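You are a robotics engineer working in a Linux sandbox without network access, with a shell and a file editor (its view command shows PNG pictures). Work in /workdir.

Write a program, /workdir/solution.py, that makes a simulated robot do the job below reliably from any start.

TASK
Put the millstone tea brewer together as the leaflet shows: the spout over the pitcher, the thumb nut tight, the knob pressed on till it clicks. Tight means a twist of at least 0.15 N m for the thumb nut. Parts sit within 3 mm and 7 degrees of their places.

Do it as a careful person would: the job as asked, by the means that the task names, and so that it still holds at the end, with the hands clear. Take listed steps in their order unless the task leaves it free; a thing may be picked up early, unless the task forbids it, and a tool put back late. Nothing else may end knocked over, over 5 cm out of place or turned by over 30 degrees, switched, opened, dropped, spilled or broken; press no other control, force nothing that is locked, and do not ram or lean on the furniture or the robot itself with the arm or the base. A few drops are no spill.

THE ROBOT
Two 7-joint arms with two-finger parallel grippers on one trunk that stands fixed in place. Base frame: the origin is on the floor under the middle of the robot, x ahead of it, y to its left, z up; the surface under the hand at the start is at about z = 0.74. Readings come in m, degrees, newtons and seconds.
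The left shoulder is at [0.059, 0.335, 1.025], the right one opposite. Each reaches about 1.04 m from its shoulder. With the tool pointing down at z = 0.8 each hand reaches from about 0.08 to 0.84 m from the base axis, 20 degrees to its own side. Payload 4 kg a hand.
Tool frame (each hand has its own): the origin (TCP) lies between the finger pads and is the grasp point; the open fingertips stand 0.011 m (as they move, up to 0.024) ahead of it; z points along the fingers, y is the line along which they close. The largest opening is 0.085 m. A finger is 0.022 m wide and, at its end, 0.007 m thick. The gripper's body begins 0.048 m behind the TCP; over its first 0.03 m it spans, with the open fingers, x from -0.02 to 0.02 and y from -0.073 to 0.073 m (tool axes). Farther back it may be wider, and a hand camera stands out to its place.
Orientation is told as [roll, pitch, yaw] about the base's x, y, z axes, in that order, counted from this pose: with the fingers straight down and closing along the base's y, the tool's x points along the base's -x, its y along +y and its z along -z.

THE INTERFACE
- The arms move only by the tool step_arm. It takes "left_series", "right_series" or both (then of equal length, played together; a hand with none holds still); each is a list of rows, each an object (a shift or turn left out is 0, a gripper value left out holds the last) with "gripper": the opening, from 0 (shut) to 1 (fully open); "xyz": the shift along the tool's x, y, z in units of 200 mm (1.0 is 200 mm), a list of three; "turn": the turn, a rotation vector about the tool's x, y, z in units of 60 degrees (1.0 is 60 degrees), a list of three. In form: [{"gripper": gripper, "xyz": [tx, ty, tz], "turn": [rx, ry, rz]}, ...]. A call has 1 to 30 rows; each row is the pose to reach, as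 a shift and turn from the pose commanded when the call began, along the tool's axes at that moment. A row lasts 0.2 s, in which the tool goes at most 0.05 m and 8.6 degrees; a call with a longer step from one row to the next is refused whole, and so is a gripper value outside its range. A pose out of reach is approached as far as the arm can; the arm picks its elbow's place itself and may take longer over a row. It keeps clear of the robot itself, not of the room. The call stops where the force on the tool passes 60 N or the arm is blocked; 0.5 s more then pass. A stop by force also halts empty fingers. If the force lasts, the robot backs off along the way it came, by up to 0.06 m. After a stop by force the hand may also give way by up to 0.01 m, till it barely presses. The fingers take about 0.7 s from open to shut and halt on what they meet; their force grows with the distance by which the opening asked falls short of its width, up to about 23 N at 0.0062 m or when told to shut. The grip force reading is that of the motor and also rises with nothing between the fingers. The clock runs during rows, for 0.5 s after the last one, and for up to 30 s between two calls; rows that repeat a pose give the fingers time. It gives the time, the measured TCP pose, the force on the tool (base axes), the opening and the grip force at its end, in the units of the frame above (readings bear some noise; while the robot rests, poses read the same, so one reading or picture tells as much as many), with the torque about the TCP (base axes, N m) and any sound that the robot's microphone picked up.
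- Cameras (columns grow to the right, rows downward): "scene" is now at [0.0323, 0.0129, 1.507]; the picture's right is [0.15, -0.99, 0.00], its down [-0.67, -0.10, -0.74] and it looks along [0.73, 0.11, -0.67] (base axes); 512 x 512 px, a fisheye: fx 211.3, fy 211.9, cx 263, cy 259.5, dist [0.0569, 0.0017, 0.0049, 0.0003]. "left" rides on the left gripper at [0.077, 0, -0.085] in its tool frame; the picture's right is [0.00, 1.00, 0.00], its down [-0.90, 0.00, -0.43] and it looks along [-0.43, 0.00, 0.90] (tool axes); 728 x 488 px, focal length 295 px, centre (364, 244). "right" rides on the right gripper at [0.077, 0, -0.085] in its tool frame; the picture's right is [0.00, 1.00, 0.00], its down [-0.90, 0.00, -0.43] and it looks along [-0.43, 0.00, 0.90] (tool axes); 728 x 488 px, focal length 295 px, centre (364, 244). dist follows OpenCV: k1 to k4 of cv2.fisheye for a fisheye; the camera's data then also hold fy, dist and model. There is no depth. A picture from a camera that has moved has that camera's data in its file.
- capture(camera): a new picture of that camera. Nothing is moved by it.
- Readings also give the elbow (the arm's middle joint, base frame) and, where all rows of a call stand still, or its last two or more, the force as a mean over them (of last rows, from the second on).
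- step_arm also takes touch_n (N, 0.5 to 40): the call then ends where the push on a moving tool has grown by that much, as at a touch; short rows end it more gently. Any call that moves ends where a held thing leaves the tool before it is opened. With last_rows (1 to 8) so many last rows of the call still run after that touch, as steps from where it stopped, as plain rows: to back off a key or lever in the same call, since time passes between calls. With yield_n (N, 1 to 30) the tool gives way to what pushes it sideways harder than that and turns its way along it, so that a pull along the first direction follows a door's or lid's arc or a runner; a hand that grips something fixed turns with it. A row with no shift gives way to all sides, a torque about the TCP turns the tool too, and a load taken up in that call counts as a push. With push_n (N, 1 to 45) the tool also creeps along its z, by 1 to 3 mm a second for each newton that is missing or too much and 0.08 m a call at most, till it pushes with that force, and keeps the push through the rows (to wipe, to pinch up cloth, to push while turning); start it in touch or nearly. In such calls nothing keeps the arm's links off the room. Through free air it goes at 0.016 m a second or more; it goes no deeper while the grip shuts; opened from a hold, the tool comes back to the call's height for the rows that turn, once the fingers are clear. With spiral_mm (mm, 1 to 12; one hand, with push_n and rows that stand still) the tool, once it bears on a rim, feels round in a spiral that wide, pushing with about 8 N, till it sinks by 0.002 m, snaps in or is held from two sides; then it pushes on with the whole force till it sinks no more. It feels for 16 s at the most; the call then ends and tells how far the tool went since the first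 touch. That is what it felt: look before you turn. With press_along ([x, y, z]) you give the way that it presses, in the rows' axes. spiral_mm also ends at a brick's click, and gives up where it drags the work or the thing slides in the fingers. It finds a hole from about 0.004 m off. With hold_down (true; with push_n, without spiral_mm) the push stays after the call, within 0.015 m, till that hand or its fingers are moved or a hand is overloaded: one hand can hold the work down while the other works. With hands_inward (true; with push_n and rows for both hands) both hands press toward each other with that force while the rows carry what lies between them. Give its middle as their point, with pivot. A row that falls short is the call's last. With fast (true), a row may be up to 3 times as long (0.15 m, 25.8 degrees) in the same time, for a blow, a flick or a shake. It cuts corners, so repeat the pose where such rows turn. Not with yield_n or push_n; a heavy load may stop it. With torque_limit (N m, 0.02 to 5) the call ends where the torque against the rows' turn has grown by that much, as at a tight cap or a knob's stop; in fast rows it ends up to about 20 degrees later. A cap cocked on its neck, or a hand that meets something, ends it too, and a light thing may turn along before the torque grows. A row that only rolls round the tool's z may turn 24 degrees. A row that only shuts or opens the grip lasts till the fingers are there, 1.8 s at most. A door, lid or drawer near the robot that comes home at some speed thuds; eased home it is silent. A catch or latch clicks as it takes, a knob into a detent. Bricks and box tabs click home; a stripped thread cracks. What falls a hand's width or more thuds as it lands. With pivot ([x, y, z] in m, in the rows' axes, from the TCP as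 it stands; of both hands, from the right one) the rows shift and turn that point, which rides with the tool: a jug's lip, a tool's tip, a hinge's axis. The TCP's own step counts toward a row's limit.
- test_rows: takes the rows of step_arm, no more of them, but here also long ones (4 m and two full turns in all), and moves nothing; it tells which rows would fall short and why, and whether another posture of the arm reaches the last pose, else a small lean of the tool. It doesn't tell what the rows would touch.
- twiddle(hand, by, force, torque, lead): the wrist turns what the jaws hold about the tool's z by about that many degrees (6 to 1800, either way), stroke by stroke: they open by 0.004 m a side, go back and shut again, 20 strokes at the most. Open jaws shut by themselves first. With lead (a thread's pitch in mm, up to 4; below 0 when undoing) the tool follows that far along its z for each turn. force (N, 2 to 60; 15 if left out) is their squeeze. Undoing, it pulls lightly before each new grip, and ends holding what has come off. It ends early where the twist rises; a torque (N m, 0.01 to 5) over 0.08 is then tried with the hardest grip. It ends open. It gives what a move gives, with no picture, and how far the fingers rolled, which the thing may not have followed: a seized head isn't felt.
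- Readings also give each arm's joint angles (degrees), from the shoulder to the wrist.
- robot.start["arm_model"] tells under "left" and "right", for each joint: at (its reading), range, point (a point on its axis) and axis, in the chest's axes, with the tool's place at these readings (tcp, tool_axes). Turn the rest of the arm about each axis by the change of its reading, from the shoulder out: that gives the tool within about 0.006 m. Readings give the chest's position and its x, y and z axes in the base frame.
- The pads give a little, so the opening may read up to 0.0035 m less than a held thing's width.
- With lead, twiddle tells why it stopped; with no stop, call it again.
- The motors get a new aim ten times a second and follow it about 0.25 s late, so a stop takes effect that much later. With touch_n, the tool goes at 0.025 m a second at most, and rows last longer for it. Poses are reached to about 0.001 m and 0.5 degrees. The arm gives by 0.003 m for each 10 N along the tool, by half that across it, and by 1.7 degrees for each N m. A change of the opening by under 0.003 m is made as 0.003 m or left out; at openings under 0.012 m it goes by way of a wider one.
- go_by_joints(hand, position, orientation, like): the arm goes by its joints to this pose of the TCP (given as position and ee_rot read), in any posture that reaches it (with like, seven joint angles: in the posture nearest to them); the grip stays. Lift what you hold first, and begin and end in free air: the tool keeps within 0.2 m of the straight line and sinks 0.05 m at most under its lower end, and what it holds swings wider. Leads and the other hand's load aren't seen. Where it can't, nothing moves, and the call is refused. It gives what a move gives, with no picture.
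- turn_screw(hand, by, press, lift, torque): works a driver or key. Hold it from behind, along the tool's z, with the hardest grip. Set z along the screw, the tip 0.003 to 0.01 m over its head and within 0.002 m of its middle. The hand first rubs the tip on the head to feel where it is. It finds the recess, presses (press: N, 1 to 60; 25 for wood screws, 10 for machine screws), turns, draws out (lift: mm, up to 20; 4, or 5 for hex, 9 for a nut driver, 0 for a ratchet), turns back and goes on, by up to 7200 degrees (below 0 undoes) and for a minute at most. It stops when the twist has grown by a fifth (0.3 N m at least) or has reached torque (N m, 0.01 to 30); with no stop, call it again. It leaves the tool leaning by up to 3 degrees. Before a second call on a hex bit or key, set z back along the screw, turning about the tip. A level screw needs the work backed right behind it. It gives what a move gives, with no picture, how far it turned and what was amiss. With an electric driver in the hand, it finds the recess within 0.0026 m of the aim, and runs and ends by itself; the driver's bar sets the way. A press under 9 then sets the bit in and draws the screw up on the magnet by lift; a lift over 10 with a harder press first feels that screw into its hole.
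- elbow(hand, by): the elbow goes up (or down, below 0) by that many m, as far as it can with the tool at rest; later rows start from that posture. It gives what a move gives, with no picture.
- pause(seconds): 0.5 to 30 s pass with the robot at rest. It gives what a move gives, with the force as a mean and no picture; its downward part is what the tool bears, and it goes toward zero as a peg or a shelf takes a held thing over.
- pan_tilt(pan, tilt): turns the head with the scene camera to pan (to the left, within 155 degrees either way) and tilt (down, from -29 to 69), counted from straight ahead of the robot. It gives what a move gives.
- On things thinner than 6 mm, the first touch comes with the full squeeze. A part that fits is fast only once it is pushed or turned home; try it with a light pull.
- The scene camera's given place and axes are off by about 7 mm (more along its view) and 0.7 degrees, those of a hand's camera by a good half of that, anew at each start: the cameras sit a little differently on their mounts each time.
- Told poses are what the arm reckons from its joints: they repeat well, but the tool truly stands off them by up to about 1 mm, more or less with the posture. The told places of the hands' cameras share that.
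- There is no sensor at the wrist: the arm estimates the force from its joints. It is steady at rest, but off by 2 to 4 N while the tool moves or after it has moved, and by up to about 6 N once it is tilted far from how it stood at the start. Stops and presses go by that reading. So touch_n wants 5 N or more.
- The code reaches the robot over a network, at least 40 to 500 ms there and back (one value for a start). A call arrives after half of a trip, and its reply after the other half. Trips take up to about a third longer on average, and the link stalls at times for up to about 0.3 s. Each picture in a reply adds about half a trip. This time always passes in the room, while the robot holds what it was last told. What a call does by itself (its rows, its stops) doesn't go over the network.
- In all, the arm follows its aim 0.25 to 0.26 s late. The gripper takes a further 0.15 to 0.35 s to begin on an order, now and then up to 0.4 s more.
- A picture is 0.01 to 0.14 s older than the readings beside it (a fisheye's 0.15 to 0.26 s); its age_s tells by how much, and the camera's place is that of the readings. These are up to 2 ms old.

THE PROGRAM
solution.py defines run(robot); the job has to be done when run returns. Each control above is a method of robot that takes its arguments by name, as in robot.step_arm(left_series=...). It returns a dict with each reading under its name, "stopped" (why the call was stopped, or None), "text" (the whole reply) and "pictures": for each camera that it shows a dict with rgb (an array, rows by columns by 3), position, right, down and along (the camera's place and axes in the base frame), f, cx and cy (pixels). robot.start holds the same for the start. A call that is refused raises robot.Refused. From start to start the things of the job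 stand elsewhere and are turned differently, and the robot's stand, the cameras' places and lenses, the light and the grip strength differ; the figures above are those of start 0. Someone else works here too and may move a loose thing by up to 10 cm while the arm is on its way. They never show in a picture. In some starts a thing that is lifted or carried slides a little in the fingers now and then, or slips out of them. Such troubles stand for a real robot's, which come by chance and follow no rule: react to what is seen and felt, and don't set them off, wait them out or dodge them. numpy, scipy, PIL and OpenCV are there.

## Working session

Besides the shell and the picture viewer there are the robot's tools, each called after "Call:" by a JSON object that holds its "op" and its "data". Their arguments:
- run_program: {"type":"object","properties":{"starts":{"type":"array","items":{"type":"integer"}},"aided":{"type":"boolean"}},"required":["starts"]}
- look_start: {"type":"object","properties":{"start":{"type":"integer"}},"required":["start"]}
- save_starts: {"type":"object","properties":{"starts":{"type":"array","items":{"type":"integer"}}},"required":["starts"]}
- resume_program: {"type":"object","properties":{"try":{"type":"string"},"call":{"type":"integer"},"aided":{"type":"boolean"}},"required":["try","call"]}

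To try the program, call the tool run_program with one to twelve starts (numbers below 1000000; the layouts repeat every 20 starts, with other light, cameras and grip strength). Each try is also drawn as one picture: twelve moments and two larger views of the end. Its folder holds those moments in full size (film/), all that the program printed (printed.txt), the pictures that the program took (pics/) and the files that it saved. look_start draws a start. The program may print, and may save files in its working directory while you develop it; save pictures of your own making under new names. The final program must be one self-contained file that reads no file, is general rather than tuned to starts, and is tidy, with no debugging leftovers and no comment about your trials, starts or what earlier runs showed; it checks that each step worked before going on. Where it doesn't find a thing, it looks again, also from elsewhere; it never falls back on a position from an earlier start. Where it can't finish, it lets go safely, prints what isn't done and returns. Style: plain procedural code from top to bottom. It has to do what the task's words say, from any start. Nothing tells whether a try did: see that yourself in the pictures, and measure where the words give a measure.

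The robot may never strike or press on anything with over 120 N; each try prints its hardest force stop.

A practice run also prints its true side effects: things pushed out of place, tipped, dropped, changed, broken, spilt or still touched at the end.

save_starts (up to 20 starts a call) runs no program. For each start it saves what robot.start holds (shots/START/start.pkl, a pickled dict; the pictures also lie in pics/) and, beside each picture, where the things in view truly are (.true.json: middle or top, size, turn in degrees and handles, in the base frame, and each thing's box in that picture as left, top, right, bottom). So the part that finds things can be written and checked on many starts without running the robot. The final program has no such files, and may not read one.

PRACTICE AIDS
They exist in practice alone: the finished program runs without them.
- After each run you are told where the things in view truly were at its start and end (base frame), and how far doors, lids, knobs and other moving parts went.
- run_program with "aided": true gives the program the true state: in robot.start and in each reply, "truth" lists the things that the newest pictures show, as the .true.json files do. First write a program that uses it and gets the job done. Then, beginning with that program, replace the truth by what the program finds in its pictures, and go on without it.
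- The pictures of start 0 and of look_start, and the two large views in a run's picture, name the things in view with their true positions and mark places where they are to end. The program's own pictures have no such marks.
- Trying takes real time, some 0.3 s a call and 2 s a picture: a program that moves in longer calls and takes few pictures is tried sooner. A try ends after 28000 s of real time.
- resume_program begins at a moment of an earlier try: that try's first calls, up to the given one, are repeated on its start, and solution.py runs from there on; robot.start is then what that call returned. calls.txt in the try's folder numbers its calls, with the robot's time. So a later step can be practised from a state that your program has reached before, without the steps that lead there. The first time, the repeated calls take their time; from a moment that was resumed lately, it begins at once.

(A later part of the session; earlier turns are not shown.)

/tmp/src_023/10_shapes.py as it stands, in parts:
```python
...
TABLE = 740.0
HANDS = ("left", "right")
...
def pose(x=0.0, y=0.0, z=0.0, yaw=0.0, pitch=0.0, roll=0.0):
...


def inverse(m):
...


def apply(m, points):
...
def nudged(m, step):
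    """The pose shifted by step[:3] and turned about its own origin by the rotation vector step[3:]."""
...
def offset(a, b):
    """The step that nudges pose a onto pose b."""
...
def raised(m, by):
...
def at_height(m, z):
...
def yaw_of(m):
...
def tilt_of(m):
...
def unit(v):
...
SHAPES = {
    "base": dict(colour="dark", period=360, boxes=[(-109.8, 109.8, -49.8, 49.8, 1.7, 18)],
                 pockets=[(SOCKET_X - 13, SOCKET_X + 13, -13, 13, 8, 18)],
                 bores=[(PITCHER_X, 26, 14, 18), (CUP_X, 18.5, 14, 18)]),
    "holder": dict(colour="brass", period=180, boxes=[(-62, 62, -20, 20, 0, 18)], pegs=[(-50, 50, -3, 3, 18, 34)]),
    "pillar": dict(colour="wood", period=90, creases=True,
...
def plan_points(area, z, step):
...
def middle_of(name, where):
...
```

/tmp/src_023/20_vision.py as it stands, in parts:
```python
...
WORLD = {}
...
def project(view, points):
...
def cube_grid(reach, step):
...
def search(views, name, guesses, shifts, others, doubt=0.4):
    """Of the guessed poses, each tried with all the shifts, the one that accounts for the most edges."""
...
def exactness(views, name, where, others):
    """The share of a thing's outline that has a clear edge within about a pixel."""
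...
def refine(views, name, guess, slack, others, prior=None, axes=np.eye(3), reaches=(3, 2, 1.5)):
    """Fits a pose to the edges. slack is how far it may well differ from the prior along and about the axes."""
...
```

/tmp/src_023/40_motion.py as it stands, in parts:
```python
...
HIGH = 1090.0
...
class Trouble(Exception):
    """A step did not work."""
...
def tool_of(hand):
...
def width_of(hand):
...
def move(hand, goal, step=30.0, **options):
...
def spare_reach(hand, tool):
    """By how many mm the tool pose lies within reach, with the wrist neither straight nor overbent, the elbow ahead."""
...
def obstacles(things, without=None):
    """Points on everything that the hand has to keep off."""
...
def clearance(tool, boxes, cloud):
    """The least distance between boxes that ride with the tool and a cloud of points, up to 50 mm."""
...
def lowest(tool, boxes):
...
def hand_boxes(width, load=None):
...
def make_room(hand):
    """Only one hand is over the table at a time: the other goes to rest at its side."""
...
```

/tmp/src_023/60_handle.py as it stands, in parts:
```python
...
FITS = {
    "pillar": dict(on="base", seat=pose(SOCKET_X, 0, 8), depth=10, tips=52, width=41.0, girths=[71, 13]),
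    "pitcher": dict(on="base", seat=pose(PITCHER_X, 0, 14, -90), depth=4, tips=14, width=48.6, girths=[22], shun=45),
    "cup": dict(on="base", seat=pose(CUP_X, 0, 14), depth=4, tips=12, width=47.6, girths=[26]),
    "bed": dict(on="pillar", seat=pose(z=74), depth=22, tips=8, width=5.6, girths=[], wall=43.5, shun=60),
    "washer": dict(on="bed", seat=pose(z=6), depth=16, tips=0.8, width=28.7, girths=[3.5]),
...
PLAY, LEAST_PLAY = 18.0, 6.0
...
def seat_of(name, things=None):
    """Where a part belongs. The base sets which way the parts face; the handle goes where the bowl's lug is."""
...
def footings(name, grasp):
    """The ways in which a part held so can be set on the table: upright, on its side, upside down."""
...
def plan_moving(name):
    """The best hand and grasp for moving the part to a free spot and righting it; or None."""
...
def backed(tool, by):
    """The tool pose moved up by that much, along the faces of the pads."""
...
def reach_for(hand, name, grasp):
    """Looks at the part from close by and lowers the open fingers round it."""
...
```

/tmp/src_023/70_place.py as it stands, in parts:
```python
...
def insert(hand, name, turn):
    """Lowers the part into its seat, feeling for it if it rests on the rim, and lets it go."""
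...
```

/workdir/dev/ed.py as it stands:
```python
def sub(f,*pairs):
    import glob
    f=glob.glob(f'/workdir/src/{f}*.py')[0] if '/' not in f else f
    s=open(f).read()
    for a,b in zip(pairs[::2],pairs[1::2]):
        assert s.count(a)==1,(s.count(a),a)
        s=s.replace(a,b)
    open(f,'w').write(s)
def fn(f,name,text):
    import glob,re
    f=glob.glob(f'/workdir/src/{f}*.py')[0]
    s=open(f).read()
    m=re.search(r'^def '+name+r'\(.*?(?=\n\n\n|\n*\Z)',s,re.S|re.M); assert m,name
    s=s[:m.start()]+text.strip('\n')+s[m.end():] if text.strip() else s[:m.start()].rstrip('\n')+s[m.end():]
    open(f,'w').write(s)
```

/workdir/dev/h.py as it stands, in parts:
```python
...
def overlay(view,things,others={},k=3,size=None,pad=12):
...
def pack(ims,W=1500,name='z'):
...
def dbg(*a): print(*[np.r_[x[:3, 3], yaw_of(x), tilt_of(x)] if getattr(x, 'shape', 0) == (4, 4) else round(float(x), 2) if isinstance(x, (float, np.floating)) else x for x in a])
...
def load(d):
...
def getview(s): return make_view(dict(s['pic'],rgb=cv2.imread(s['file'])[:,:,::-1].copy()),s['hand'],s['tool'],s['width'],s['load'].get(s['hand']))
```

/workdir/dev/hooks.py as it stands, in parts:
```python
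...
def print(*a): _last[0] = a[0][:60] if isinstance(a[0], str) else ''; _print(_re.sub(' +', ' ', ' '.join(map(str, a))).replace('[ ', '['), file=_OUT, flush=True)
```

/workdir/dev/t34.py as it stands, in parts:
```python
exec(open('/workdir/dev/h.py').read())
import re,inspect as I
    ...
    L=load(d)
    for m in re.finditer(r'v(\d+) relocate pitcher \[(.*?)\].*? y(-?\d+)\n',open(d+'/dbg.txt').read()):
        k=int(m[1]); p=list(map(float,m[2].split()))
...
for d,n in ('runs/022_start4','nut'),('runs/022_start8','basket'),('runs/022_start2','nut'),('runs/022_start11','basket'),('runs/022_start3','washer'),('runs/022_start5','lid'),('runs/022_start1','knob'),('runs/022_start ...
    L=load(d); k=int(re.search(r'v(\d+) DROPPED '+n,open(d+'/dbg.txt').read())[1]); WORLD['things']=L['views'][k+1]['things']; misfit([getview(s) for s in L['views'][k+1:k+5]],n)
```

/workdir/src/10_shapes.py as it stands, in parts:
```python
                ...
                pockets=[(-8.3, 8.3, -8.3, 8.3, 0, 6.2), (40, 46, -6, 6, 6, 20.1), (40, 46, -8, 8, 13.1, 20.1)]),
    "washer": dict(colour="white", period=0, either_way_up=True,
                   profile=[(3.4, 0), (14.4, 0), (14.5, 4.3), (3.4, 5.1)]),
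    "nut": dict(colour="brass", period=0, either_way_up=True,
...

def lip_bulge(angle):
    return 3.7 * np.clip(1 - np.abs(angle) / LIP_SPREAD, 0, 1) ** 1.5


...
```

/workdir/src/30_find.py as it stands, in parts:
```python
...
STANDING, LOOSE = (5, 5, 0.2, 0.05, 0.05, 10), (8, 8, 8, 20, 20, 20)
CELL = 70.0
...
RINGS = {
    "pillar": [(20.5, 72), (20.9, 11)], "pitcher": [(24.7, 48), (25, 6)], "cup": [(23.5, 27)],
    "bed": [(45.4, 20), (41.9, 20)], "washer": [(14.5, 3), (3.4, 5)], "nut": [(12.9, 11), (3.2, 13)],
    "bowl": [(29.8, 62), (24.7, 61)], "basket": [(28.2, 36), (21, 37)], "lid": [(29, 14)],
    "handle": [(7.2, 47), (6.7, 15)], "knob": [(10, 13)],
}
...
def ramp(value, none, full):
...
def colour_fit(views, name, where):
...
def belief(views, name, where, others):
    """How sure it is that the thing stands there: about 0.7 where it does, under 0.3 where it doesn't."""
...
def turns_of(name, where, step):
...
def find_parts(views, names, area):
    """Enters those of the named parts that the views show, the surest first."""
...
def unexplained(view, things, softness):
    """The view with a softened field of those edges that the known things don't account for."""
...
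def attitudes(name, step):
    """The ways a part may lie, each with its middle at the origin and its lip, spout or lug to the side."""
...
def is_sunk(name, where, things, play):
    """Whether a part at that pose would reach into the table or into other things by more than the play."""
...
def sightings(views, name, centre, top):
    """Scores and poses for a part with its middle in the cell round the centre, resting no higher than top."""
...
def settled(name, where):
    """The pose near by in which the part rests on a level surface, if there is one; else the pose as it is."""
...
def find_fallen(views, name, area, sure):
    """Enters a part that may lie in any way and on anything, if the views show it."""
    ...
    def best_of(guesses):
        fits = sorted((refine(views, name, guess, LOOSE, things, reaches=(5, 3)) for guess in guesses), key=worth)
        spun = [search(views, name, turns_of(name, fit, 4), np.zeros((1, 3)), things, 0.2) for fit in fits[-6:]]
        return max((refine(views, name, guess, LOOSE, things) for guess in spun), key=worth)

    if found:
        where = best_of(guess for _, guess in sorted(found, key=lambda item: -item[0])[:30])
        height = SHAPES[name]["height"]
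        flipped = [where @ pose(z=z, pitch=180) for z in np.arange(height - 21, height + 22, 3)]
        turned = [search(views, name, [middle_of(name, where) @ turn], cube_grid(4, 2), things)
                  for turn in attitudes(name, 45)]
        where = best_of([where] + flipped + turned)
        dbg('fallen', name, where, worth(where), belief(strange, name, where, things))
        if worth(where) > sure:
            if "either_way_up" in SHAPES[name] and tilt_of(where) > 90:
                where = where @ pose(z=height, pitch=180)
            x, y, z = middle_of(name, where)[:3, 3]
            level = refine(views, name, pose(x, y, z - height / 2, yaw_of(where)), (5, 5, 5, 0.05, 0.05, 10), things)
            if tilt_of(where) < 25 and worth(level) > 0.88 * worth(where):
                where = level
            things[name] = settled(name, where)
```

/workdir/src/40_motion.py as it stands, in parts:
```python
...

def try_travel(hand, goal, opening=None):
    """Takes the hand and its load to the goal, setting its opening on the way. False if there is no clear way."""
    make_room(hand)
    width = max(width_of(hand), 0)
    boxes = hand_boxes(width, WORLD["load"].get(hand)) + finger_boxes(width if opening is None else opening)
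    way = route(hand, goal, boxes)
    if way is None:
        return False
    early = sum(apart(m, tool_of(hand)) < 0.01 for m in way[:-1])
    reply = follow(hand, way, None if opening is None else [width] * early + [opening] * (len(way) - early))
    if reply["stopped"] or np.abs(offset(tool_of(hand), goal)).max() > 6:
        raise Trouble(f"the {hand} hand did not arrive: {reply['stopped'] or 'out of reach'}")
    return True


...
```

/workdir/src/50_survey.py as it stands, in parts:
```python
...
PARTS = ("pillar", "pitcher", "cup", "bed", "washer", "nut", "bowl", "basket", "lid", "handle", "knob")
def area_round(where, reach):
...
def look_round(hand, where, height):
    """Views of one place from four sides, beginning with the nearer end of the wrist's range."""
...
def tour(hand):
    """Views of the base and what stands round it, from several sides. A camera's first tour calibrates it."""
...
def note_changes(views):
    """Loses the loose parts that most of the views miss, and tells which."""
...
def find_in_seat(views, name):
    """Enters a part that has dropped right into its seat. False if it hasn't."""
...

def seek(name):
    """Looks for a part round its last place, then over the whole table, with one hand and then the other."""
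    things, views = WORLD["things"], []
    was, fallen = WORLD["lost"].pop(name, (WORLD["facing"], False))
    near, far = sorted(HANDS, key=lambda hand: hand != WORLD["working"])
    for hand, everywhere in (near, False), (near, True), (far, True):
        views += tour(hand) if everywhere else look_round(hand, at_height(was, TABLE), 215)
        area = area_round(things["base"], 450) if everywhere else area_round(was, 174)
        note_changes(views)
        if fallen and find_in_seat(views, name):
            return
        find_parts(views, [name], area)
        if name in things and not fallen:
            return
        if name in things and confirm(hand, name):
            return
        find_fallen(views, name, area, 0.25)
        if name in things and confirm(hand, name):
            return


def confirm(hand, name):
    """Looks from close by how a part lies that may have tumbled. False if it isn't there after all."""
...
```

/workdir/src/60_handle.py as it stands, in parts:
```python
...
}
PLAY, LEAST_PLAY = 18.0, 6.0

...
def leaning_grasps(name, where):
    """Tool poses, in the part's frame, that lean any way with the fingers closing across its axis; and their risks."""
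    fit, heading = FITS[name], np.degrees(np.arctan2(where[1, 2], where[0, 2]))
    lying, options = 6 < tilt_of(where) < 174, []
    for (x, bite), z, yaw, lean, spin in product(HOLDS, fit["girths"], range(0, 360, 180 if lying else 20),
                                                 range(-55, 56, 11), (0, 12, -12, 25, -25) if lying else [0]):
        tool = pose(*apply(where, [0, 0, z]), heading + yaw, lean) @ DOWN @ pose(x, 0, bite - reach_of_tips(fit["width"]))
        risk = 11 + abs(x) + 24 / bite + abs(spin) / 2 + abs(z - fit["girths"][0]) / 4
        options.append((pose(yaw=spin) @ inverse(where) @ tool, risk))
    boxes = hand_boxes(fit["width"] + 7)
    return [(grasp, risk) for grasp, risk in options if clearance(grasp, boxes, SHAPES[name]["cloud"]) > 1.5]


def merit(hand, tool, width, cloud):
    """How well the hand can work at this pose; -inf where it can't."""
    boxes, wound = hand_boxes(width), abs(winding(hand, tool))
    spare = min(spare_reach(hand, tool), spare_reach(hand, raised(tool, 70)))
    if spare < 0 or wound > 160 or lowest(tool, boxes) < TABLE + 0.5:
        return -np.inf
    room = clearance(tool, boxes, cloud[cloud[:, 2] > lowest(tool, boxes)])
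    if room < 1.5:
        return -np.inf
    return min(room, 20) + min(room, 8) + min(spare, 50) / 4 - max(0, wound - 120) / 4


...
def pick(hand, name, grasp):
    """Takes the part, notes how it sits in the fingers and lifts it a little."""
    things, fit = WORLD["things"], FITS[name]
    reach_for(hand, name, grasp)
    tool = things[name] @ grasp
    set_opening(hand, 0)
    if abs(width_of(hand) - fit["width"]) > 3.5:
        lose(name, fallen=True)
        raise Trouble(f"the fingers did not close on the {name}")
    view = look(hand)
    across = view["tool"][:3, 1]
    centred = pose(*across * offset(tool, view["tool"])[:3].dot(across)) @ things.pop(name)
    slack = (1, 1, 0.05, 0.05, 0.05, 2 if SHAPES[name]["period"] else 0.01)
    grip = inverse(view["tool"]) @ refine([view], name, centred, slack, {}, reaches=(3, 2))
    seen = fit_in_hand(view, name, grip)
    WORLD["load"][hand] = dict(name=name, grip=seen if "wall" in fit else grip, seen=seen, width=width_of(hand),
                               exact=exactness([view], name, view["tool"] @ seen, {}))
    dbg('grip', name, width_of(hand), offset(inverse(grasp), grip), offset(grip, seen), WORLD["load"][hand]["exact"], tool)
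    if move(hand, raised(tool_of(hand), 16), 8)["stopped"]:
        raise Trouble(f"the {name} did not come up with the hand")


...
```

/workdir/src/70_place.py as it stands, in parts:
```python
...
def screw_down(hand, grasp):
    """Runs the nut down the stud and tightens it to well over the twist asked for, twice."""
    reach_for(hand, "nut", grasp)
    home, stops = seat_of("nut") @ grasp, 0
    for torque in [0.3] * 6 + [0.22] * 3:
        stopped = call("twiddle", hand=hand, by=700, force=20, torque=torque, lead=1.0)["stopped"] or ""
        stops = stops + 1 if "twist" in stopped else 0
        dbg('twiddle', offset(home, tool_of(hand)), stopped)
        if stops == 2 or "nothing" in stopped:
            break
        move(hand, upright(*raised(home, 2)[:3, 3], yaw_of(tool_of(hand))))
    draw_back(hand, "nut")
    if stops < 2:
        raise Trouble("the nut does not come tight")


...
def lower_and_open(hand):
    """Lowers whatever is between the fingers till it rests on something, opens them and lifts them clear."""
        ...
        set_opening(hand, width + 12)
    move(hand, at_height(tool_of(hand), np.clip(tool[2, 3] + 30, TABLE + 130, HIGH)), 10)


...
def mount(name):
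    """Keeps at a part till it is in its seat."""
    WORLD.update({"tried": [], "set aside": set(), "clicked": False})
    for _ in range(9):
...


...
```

```bash
cd /workdir && python3 - <<'E'
import sys,re; sys.path.insert(0,'dev')
from ed import *
fn('60','backed','')
sub('40','''def try_travel(hand, goal, opening=None):''','''def backed(tool, rise):
    """The tool pose drawn back along the fingers till it has risen that much; more steeply if they lie flat."""
    return at_height(tool @ pose(z=rise / min(tool[2, 2], -0.5)), tool[2, 3] + rise)


def back_out(hand):
    """Draws a leaning hand back till nothing hangs over it or its load."""
    tool, cloud = tool_of(hand), obstacles(WORLD["things"])
    boxes = hand_boxes(width_of(hand), WORLD["load"].get(hand))
    for rise in range(0, 130, 10):
        if all(clearance(raised(backed(tool, rise), z), boxes, cloud) > 5 for z in range(10, 160, 10)):
            break
    if rise and tilt_of(tool) < 172:
        move(hand, backed(tool, rise), 8)


def try_travel(hand, goal, opening=None):''','''    make_room(hand)
    width = max''','''    make_room(hand)
    back_out(hand)
    width = max''')
sub('60','range(-55, 56, 11)','range(-66, 67, 11)',
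'''    room = clearance(tool, boxes, cloud[cloud[:, 2] > lowest(tool, boxes)])
    if room < 1.5:
''','''    cloud = cloud[cloud[:, 2] > lowest(tool, boxes)]
    room = clearance(tool, boxes, cloud)
    if room < 1.5 or any(clearance(m, boxes, cloud) < 1 for m in (raised(tool, LIFT), backed(tool, 40))):
''','raised(tool_of(hand), 16), 8)','raised(tool_of(hand), LIFT), 8)',
'spare_reach(hand, raised(tool, 70)))','spare_reach(hand, backed(tool, 70)))',
'PLAY, LEAST_PLAY = 18.0, 6.0','PLAY, LEAST_PLAY, LIFT = 18.0, 6.0, 16.0')
sub('70','''    move(hand, at_height(tool_of(hand), np.clip(tool[2, 3] + 30, TABLE + 130, HIGH)), 10)''',
'''    back_out(hand)
    move(hand, at_height(tool_of(hand), np.clip(tool[2, 3] + 30, TABLE + 130, HIGH)), 10)''',
'''    reach_for(hand, "nut", grasp)
''','''    if not WORLD["screwed"] and offset(seat_of("nut"), WORLD["things"]["nut"])[2] < 2.5:
        WORLD["things"]["nut"] = turned_over("nut", WORLD["things"]["nut"])
        raise Trouble("the nut slid down without catching the thread, so it is upside down")
    reach_for(hand, "nut", grasp)
    WORLD["screwed"] = True
''','"clicked": False}','"screwed": False, "clicked": False}')
sub('10','''def lip_bulge(angle):''','''def turned_over(name, where):
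    return where @ pose(z=SHAPES[name]["height"], pitch=180)


def lip_bulge(angle):''','''period=0, either_way_up=True,
                   profile''','''period=0, ends_alike=True,
                   profile''','period=0, either_way_up=True','period=0, ends_alike=True')
sub('30','''"either_way_up" in SHAPES[name] and tilt_of(where) > 90:
                where = where @ pose(z=height, pitch=180)''','''"ends_alike" in SHAPES[name] and tilt_of(where) > 90:
                where = turned_over(name, where)''')
fn('50','seek','''
def seek(name):
    """Looks for a part round its last place, then over the whole table, with one hand and then the other."""
    things, views = WORLD["things"], []
    was, fallen = WORLD["lost"].pop(name, (WORLD["facing"], False))
    near, far = sorted(HANDS, key=lambda hand: hand != WORLD["working"])
    for hand, everywhere in (near, False), (near, True), (far, True):
        views += tour(hand) if everywhere else look_round(hand, at_height(was, TABLE), 215)
        area = area_round(things["base"], 450) if everywhere else area_round(was, 174)
        note_changes(views)
        if fallen and find_in_seat(views, name):
            break
        find_parts(views, [name], area)
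        if name in things and (not fallen or confirm(hand, name)):
            break
        find_fallen(views, name, area, 0.25)
        if name in things and confirm(hand, name):
            break
    if name == "nut" and name in things and things[name][:3, 2] @ was[:3, 2] < -0.2:
        things[name] = turned_over(name, things[name])
''')
E
cat > dev/t35.py <<'E'
exec(open('/workdir/dev/h.py').read())
import re
ims=[]
for a in sys.argv[1:]:
    d,n=a.split(':'); d='runs/'+d.replace('_','_start'); L=load(d); txt=open(d+'/dbg.txt').read()
    m=re.search(r'v(\d+) DROPPED '+n,txt); k=int(m[1]); print(a,k,[x[-55:] for x in re.findall('fallen '+n+'.*',txt[m.end():])[:2]])
    for s in L['views'][k+1:k+5]:
        v=getview(s); t=[t for t in s['truth'] if t['name'].endswith(n)]
        if not t: continue
        c=np.clip(project(v,1000*np.array(t[0]['centre'])).astype(int),60,[668,428]); m=cv2.imread(s['file'])[c[1]-60:c[1]+60,c[0]-60:c[0]+60]
        ims.append(cv2.resize(m,(185,185),interpolation=cv2.INTER_CUBIC))
pack(ims)
E
python3 dev/t35.py 023_11:basket 023_13:basket 023_7:pitcher
```

```text
023_11:basket 102 ['fallen basket [358.3 134.3 787.2 -31.4 149. ] 0.14 0.16', 'fallen basket [608.3 253. 793.9 -41.8 137.7] 0.22 0.21']
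023_13:basket 127 ['fallen basket [303.5 -57. 787. -27.9 160.8] 0.11 0.17', 'fallen basket [384.6 -268.4 768. -126.3 85.3] 0.11 0.14']
023_7:pitcher 43 ['fallen pitcher [300.4 365.6 756.9 -25. 48.9] 0.11 0.15', 'fallen pitcher [554.6 47.6 791.6 11.6 134.8] 0.25 0.21']
```

View /workdir/pics/z.png

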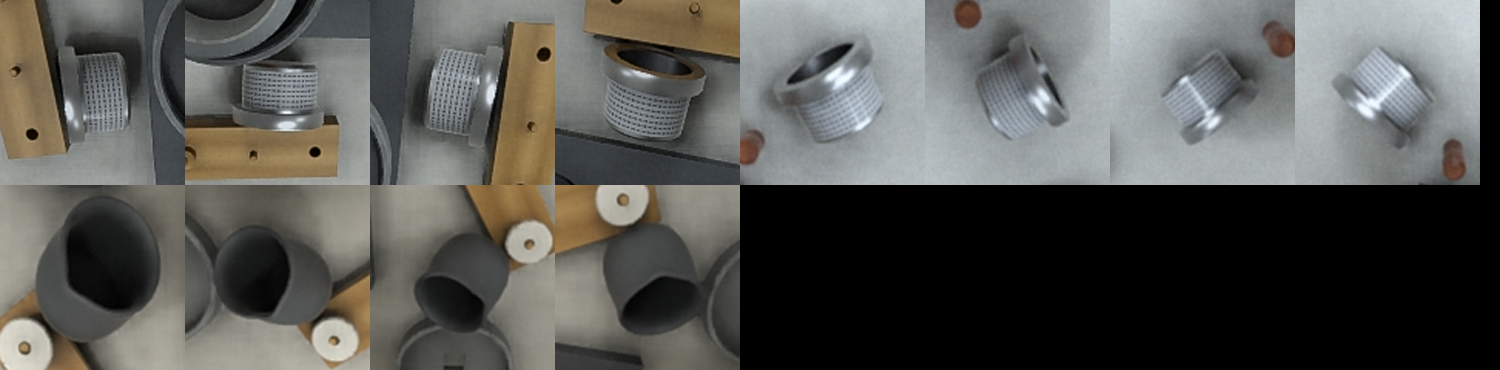

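```bash
cd /workdir && cat > dev/t36.py <<'E'
exec(open('/workdir/dev/h.py').read())
import re
ims=[]
for a in sys.argv[1:]:
    d,n=a.split(':'); d='runs/'+d.replace('_','_start'); L=load(d); txt=open(d+'/dbg.txt').read()
    k=int(re.search(r'v(\d+) DROPPED '+n,txt)[1]); S=L['views'][k+1:k+5]; V=[getview(s) for s in S]; things=WORLD['things']=S[0]['things']
    t=[t for t in S[0]['truth'] if t['name'].endswith(n)][0]; c=1000*np.array(t['centre'])
    G=[refine(V,n,pose(*c,yaw,t['tilt'])@pose(z=-SHAPES[n]['height']/2),(1,1,1,3,3,3),things) for yaw in range(0,360,8)]
    w=max(G,key=lambda w:exactness(V,n,w,things))
    st=[unexplained(v,things,max(1.2,RINGS[n][0][0]/14)) for v in V]
    print(a,middle_of(n,w)[:3,3]-c,'exact %.2f belief %.2f colour %.2f'%(exactness(V,n,w,things),belief(st,n,w,things),colour_fit(V,n,w)),is_sunk(n,w,things,3))
    F=sightings(st,n,np.r_[c[:2],TABLE+35],TABLE)
    print([(round(float(s),2),round(np.linalg.norm(middle_of(n,g)[:3,3]-c)),round(tilt_of(inverse(g)@w))) for s,g in F])
    ims+=[overlay(v,{n:w},things,size=185) for v in V]
pack(ims)
E
python3 dev/t36.py 023_11:basket 023_13:basket
```

```text
023_11:basket [ 0.57 -0.12  0.21] exact 0.59 belief 0.22 colour 0.93 False
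[(0.16, 4, 106), (0.15, 4, 102), (0.14, 4, 111), (0.14, 9, 132), (0.14, 5, 93), (0.13, 5, 116), (0.12, 9, 124), (0.12, 7, 56), (0.12, 12, 147), (0.12, 8, 81)]
023_13:basket [ 0.45 -0.07 -0.54] exact 0.38 belief 0.23 colour 0.95 False
[(0.15, 3, 101), (0.14, 3, 84), (0.14, 6, 103), (0.14, 4, 102), (0.14, 3, 95), (0.14, 7, 96), (0.14, 4, 98), (0.13, 8, 68), (0.13, 4, 90), (0.13, 7, 145)]
```

View /workdir/pics/z.png

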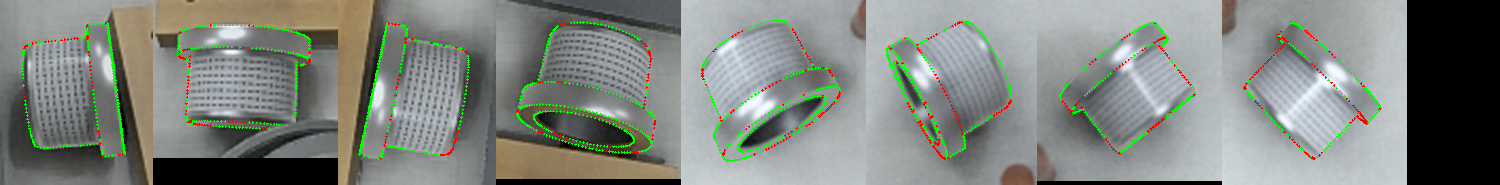

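```bash
cd /workdir && python3 - <<'E'
import sys,re; sys.path.insert(0,'dev')
from ed import *
sub('30','''        turned = [search(views, name, [middle_of(name, where) @ turn], cube_grid(4, 2), things)
                  for turn in attitudes(name, 45)]
        where = best_of([where] + flipped + turned)''','''        turned = [search(views, name, [pose(*middle_of(name, where)[:3, 3]) @ turn], cube_grid(6, 2), things)
                  for turn in attitudes(name, 15)]
        turned.sort(key=lambda guess: -exactness(views, name, guess, things))
        where = best_of([where] + flipped + turned[:30])''')
E
cat > dev/t37.py <<'E'
exec(open('/workdir/dev/h.py').read())
import re
for a in sys.argv[1:]:
    d,n=a.split(':'); d='runs/'+d.replace('_','_start'); L=load(d); txt=open(d+'/dbg.txt').read()
    k=int(re.search(r'v(\d+) DROPPED '+n,txt)[1]); S=L['views'][k+1:k+5]; V=[getview(s) for s in S]; things=WORLD['things']=S[0]['things']
    t=[t for s in S for t in s['truth'] if t['name'].endswith(n)][0]; c=1000*np.array(t['centre']); t0=time.time()
    find_fallen(V,n,area_round(pose(*c+[20,-15,0]),174),.25)
    print(a,n in things and (middle_of(n,things[n])[:3,3]-c,round(tilt_of(things[n]))),t['tilt'],round(time.time()-t0))
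E
python3 dev/t37.py 023_11:basket 023_7:pitcher & python3 dev/t37.py 023_13:basket; wait; grep -h "fallen knob\|relocate knob" runs/023_start12/dbg.txt | head -4 | cut -c1-130
```

```text
fallen basket [ 380.47 -248.86  741.84  -56.3    15.03] 0.15 0.22
023_13:basket False 78 75
fallen basket [ 377.74  137.63  759.77 -116.64   74.51] 0.31 0.21
023_11:basket (array([-1.76,  0.31, -0.21]), 78) 78 105
fallen pitcher [286.93 362.39 789.19 -41.83 131.24] 0.14 0.2
023_7:pitcher False 28 79
#101 v21 relocate knob [485.3 136.7 739.9 -2.3 0. ] 0.74 [-0.4 0.3 -0. ] TE [-0.3 0.3 0.1] t0 y0
#146 v30 fallen knob [320.5 125.9 760.5 -23.1 179.5] 0.63 0.67
#216 v44 relocate knob [320.5 126.1 760. -23.1 180. ] 0.84 [-0.1 0.2 -0. ] TE [-0.5 -0.1 0. ] t180 y0
#263 v54 fallen knob [314.2 119.8 761. -13.9 179.9] 0.62 0.67
```

```bash
cd /workdir && python3 - <<'E'
import sys,re; sys.path.insert(0,'dev')
from ed import *
fn('30','find_fallen','''
def tumbled_poses(views, name, middle):
    """Of all the ways a part may lie with its middle about there, those that fit best."""
    things = WORLD["things"]
    poses = [search(views, name, [pose(*middle) @ turn], cube_grid(5, 2), {}) for turn in attitudes(name, 14)]
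    return sorted(poses, key=lambda where: exactness(views, name, where, things))[-12:]


def find_fallen(views, name, area, sure):
    """Enters a part that may lie in any way and on anything, if the views show it."""
    things, found, height = WORLD["things"], [], SHAPES[name]["height"]
    things.pop(name, None)
    strange, cloud = [unexplained(view, things, max(1.2, RINGS[name][0][0] / 14)) for view in views], obstacles(things)
    for x, y, _ in plan_points(area, 0, CELL).reshape(-1, 3) + CELL / 2:
        near = (np.abs(cloud[:, :2] - [x, y]).max(1) < CELL / 2 + 25) & (cloud[:, 2] < TABLE + 175)
        top = cloud[near, 2].max(initial=TABLE)
        for z in np.arange(TABLE, top + 30, CELL):
            found += sightings(strange, name, np.array([x, y, z + CELL / 2]), top)
    if not found:
        return

    def worth(where):
        if is_sunk(name, where, things, 3) or np.any(np.linalg.norm(WORLD["clutter"] - where[:3, 3], axis=1) < 20):
            return 0.0
        return exactness(views, name, where, things) * ramp(belief(strange, name, where, things), 0.05, 0.25)

    def best_of(guesses):
        fits = [refine(views, name, guess, LOOSE, things, reaches=r) for guess in guesses for r in ((5, 3), (2, 1.5))]
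        fits.sort(key=worth)
        spun = [search(views, name, turns_of(name, fit, 4), np.zeros((1, 3)), things, 0.2) for fit in fits[-8:]]
        return max(spun + [refine(views, name, guess, LOOSE, things) for guess in spun], key=worth)

    guesses, middles = [guess for _, guess in sorted(found, key=lambda item: -item[0])[:30]], []
    for middle in (middle_of(name, guess)[:3, 3] for guess in guesses):
        if all(np.linalg.norm(middle - other) > 20 for other in middles):
            middles.append(middle)
    where = best_of(guesses + [guess for middle in middles[:3] for guess in tumbled_poses(views, name, middle)])
    where = best_of([where] + [turned_over(name, where @ pose(z=z)) for z in range(-21, 22, 3)])
    dbg('fallen', name, where, worth(where), belief(strange, name, where, things))
    if worth(where) > sure:
        if "ends_alike" in SHAPES[name] and tilt_of(where) > 90:
            where = turned_over(name, where)
        x, y, z = middle_of(name, where)[:3, 3]
        level = refine(views, name, pose(x, y, z - height / 2, yaw_of(where)), (5, 5, 5, 0.05, 0.05, 10), things)
        things[name] = settled(name, level if tilt_of(where) < 25 and worth(level) > 0.88 * worth(where) else where)
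''')
E
(python3 dev/t37.py 023_11:basket 023_7:pitcher 023_10:basket & python3 dev/t37.py 023_13:basket 023_13:pillar 023_6:handle; wait) | cut -c1-110; python3 - <<'E'
import sys; sys.argv=['x']
exec(open('/workdir/dev/h.py').read())
L=load('runs/023_start12'); WORLD['things']=dict(L['views'][43]['things']); WORLD['tried']=[]; WORLD['things'].pop('knob')
for n in PARTS:
    was=WORLD['things'].get(n); w=WORLD['things'][n]=turned_over(n,pose(480,-150,TABLE)); keep=WORLD['things']; WORLD['things']={'base':keep['base'],n:w}
    c=plan_moving(n); print(n,c and (round(180-tilt_of(w@c[1])),[(round(tilt_of(p)),round(180-tilt_of(p@c[1]))) for p in footings(n,c[1])]),end='; ')
E
```

```text
fallen basket [287.4  -45.08 762.04  61.47  80.22] 0.31 0.22
023_13:basket (array([-0.06,  0.14, -0.21]), 78) 78 87
fallen pillar [468.14 180.12 755.7   95.28  69.24] 0.57 0.33
023_13:pillar (array([-0.24,  0.  , -0.29]), 69) 69 97
fallen handle [322.73 138.73 746.94  40.74  90.44] 0.74 0.42
023_6:handle (array([-0.32, -0.92,  0.03]), 88) 89 40
fallen basket [ 380.45  138.26  762.06 -109.64   78.02] 0.5 0.22
023_11:basket (array([ 0.5 , -0.05, -0.22]), 78) 78 120
fallen pitcher [289.04 362.59 789.89 -32.09 132.85] 0.15 0.2
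023_7:pitcher False 28 101
fallen basket [487.32  38.66 786.76 117.5  156.74] 0.46 0.35
023_10:basket (array([-1.  ,  0.32,  0.72]), 157) 153 116
pillar (66, [(85, 29), (180, 66)]); pitcher (44, [(85, 51), (180, 44)]); cup (0, [(180, 0)]); bed None; washer None; nut (55, [(85, 40), (180, 55)]); bowl (44, [(85, 51), (180, 44)]); basket (55, [(85, 40), (180, 55)]); lid (55, [(85, 40), (180, 55)]); handle (22, [(180, 22)]); knob (0, [(180, 0)]); 
```

```bash
cd /workdir && python3 - <<'E'
import sys,re; sys.path.insert(0,'dev')
from ed import *
fn('60','footings','''
def footings(name, grasp):
    """The ways in which a part held so can be let go on the table: upright, on its side, upside down."""
    places = []
    for tilt, drop in (0, 1.5), (85, 7), (-85, 7), (180, 1.5):
        attitude = nudged(pose(), np.r_[0, 0, 0, tilt * unit(grasp[:3, 1] * [1, 1, 0])])
        foot = apply(attitude, SHAPES[name]["hull"])[:, 2].min()
        fingers = lowest(attitude @ grasp, hand_boxes(FITS[name]["width"]))
        if tilt_of(attitude @ grasp) > 105 and foot - fingers < drop:
            places.append(pose(*-middle_of(name, attitude)[:2, 3], TABLE - min(foot, fingers)) @ attitude)
    return places
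''')
E
cat > dev/t38.py <<'E'
exec(open('/workdir/dev/h.py').read())
L=load('runs/023_start12'); WORLD['tried']=[]; base=WORLD['things']['base']
for tilt in 180,88:
  for n in PARTS:
    w=pose(430,-150,0,30,tilt); w=raised(w,TABLE-apply(w,SHAPES[n]['hull'])[:,2].min()); WORLD['things']={'base':base,n:w}
    c=plan_moving(n); print(n,c and (round(180-tilt_of(w@c[1])),[(round(tilt_of(p)),round(180-tilt_of(p@c[1]))) for p in footings(n,c[1])][0]),end='; ')
  print()
E
python3 dev/t38.py
```

```text
pillar (66, (85, 29)); pitcher (22, (85, 73)); cup (0, (180, 0)); bed None; washer None; nut (55, (85, 40)); bowl (22, (85, 73)); basket (55, (85, 40)); lid (55, (85, 40)); handle (33, (85, 62)); knob (55, (85, 40)); 
pillar (22, (0, 66)); pitcher (22, (0, 66)); cup (22, (0, 66)); bed None; washer (27, (85, 14)); nut (27, (85, 14)); bowl (22, (0, 66)); basket (22, (0, 66)); lid (33, (0, 55)); handle None; knob None; 
```

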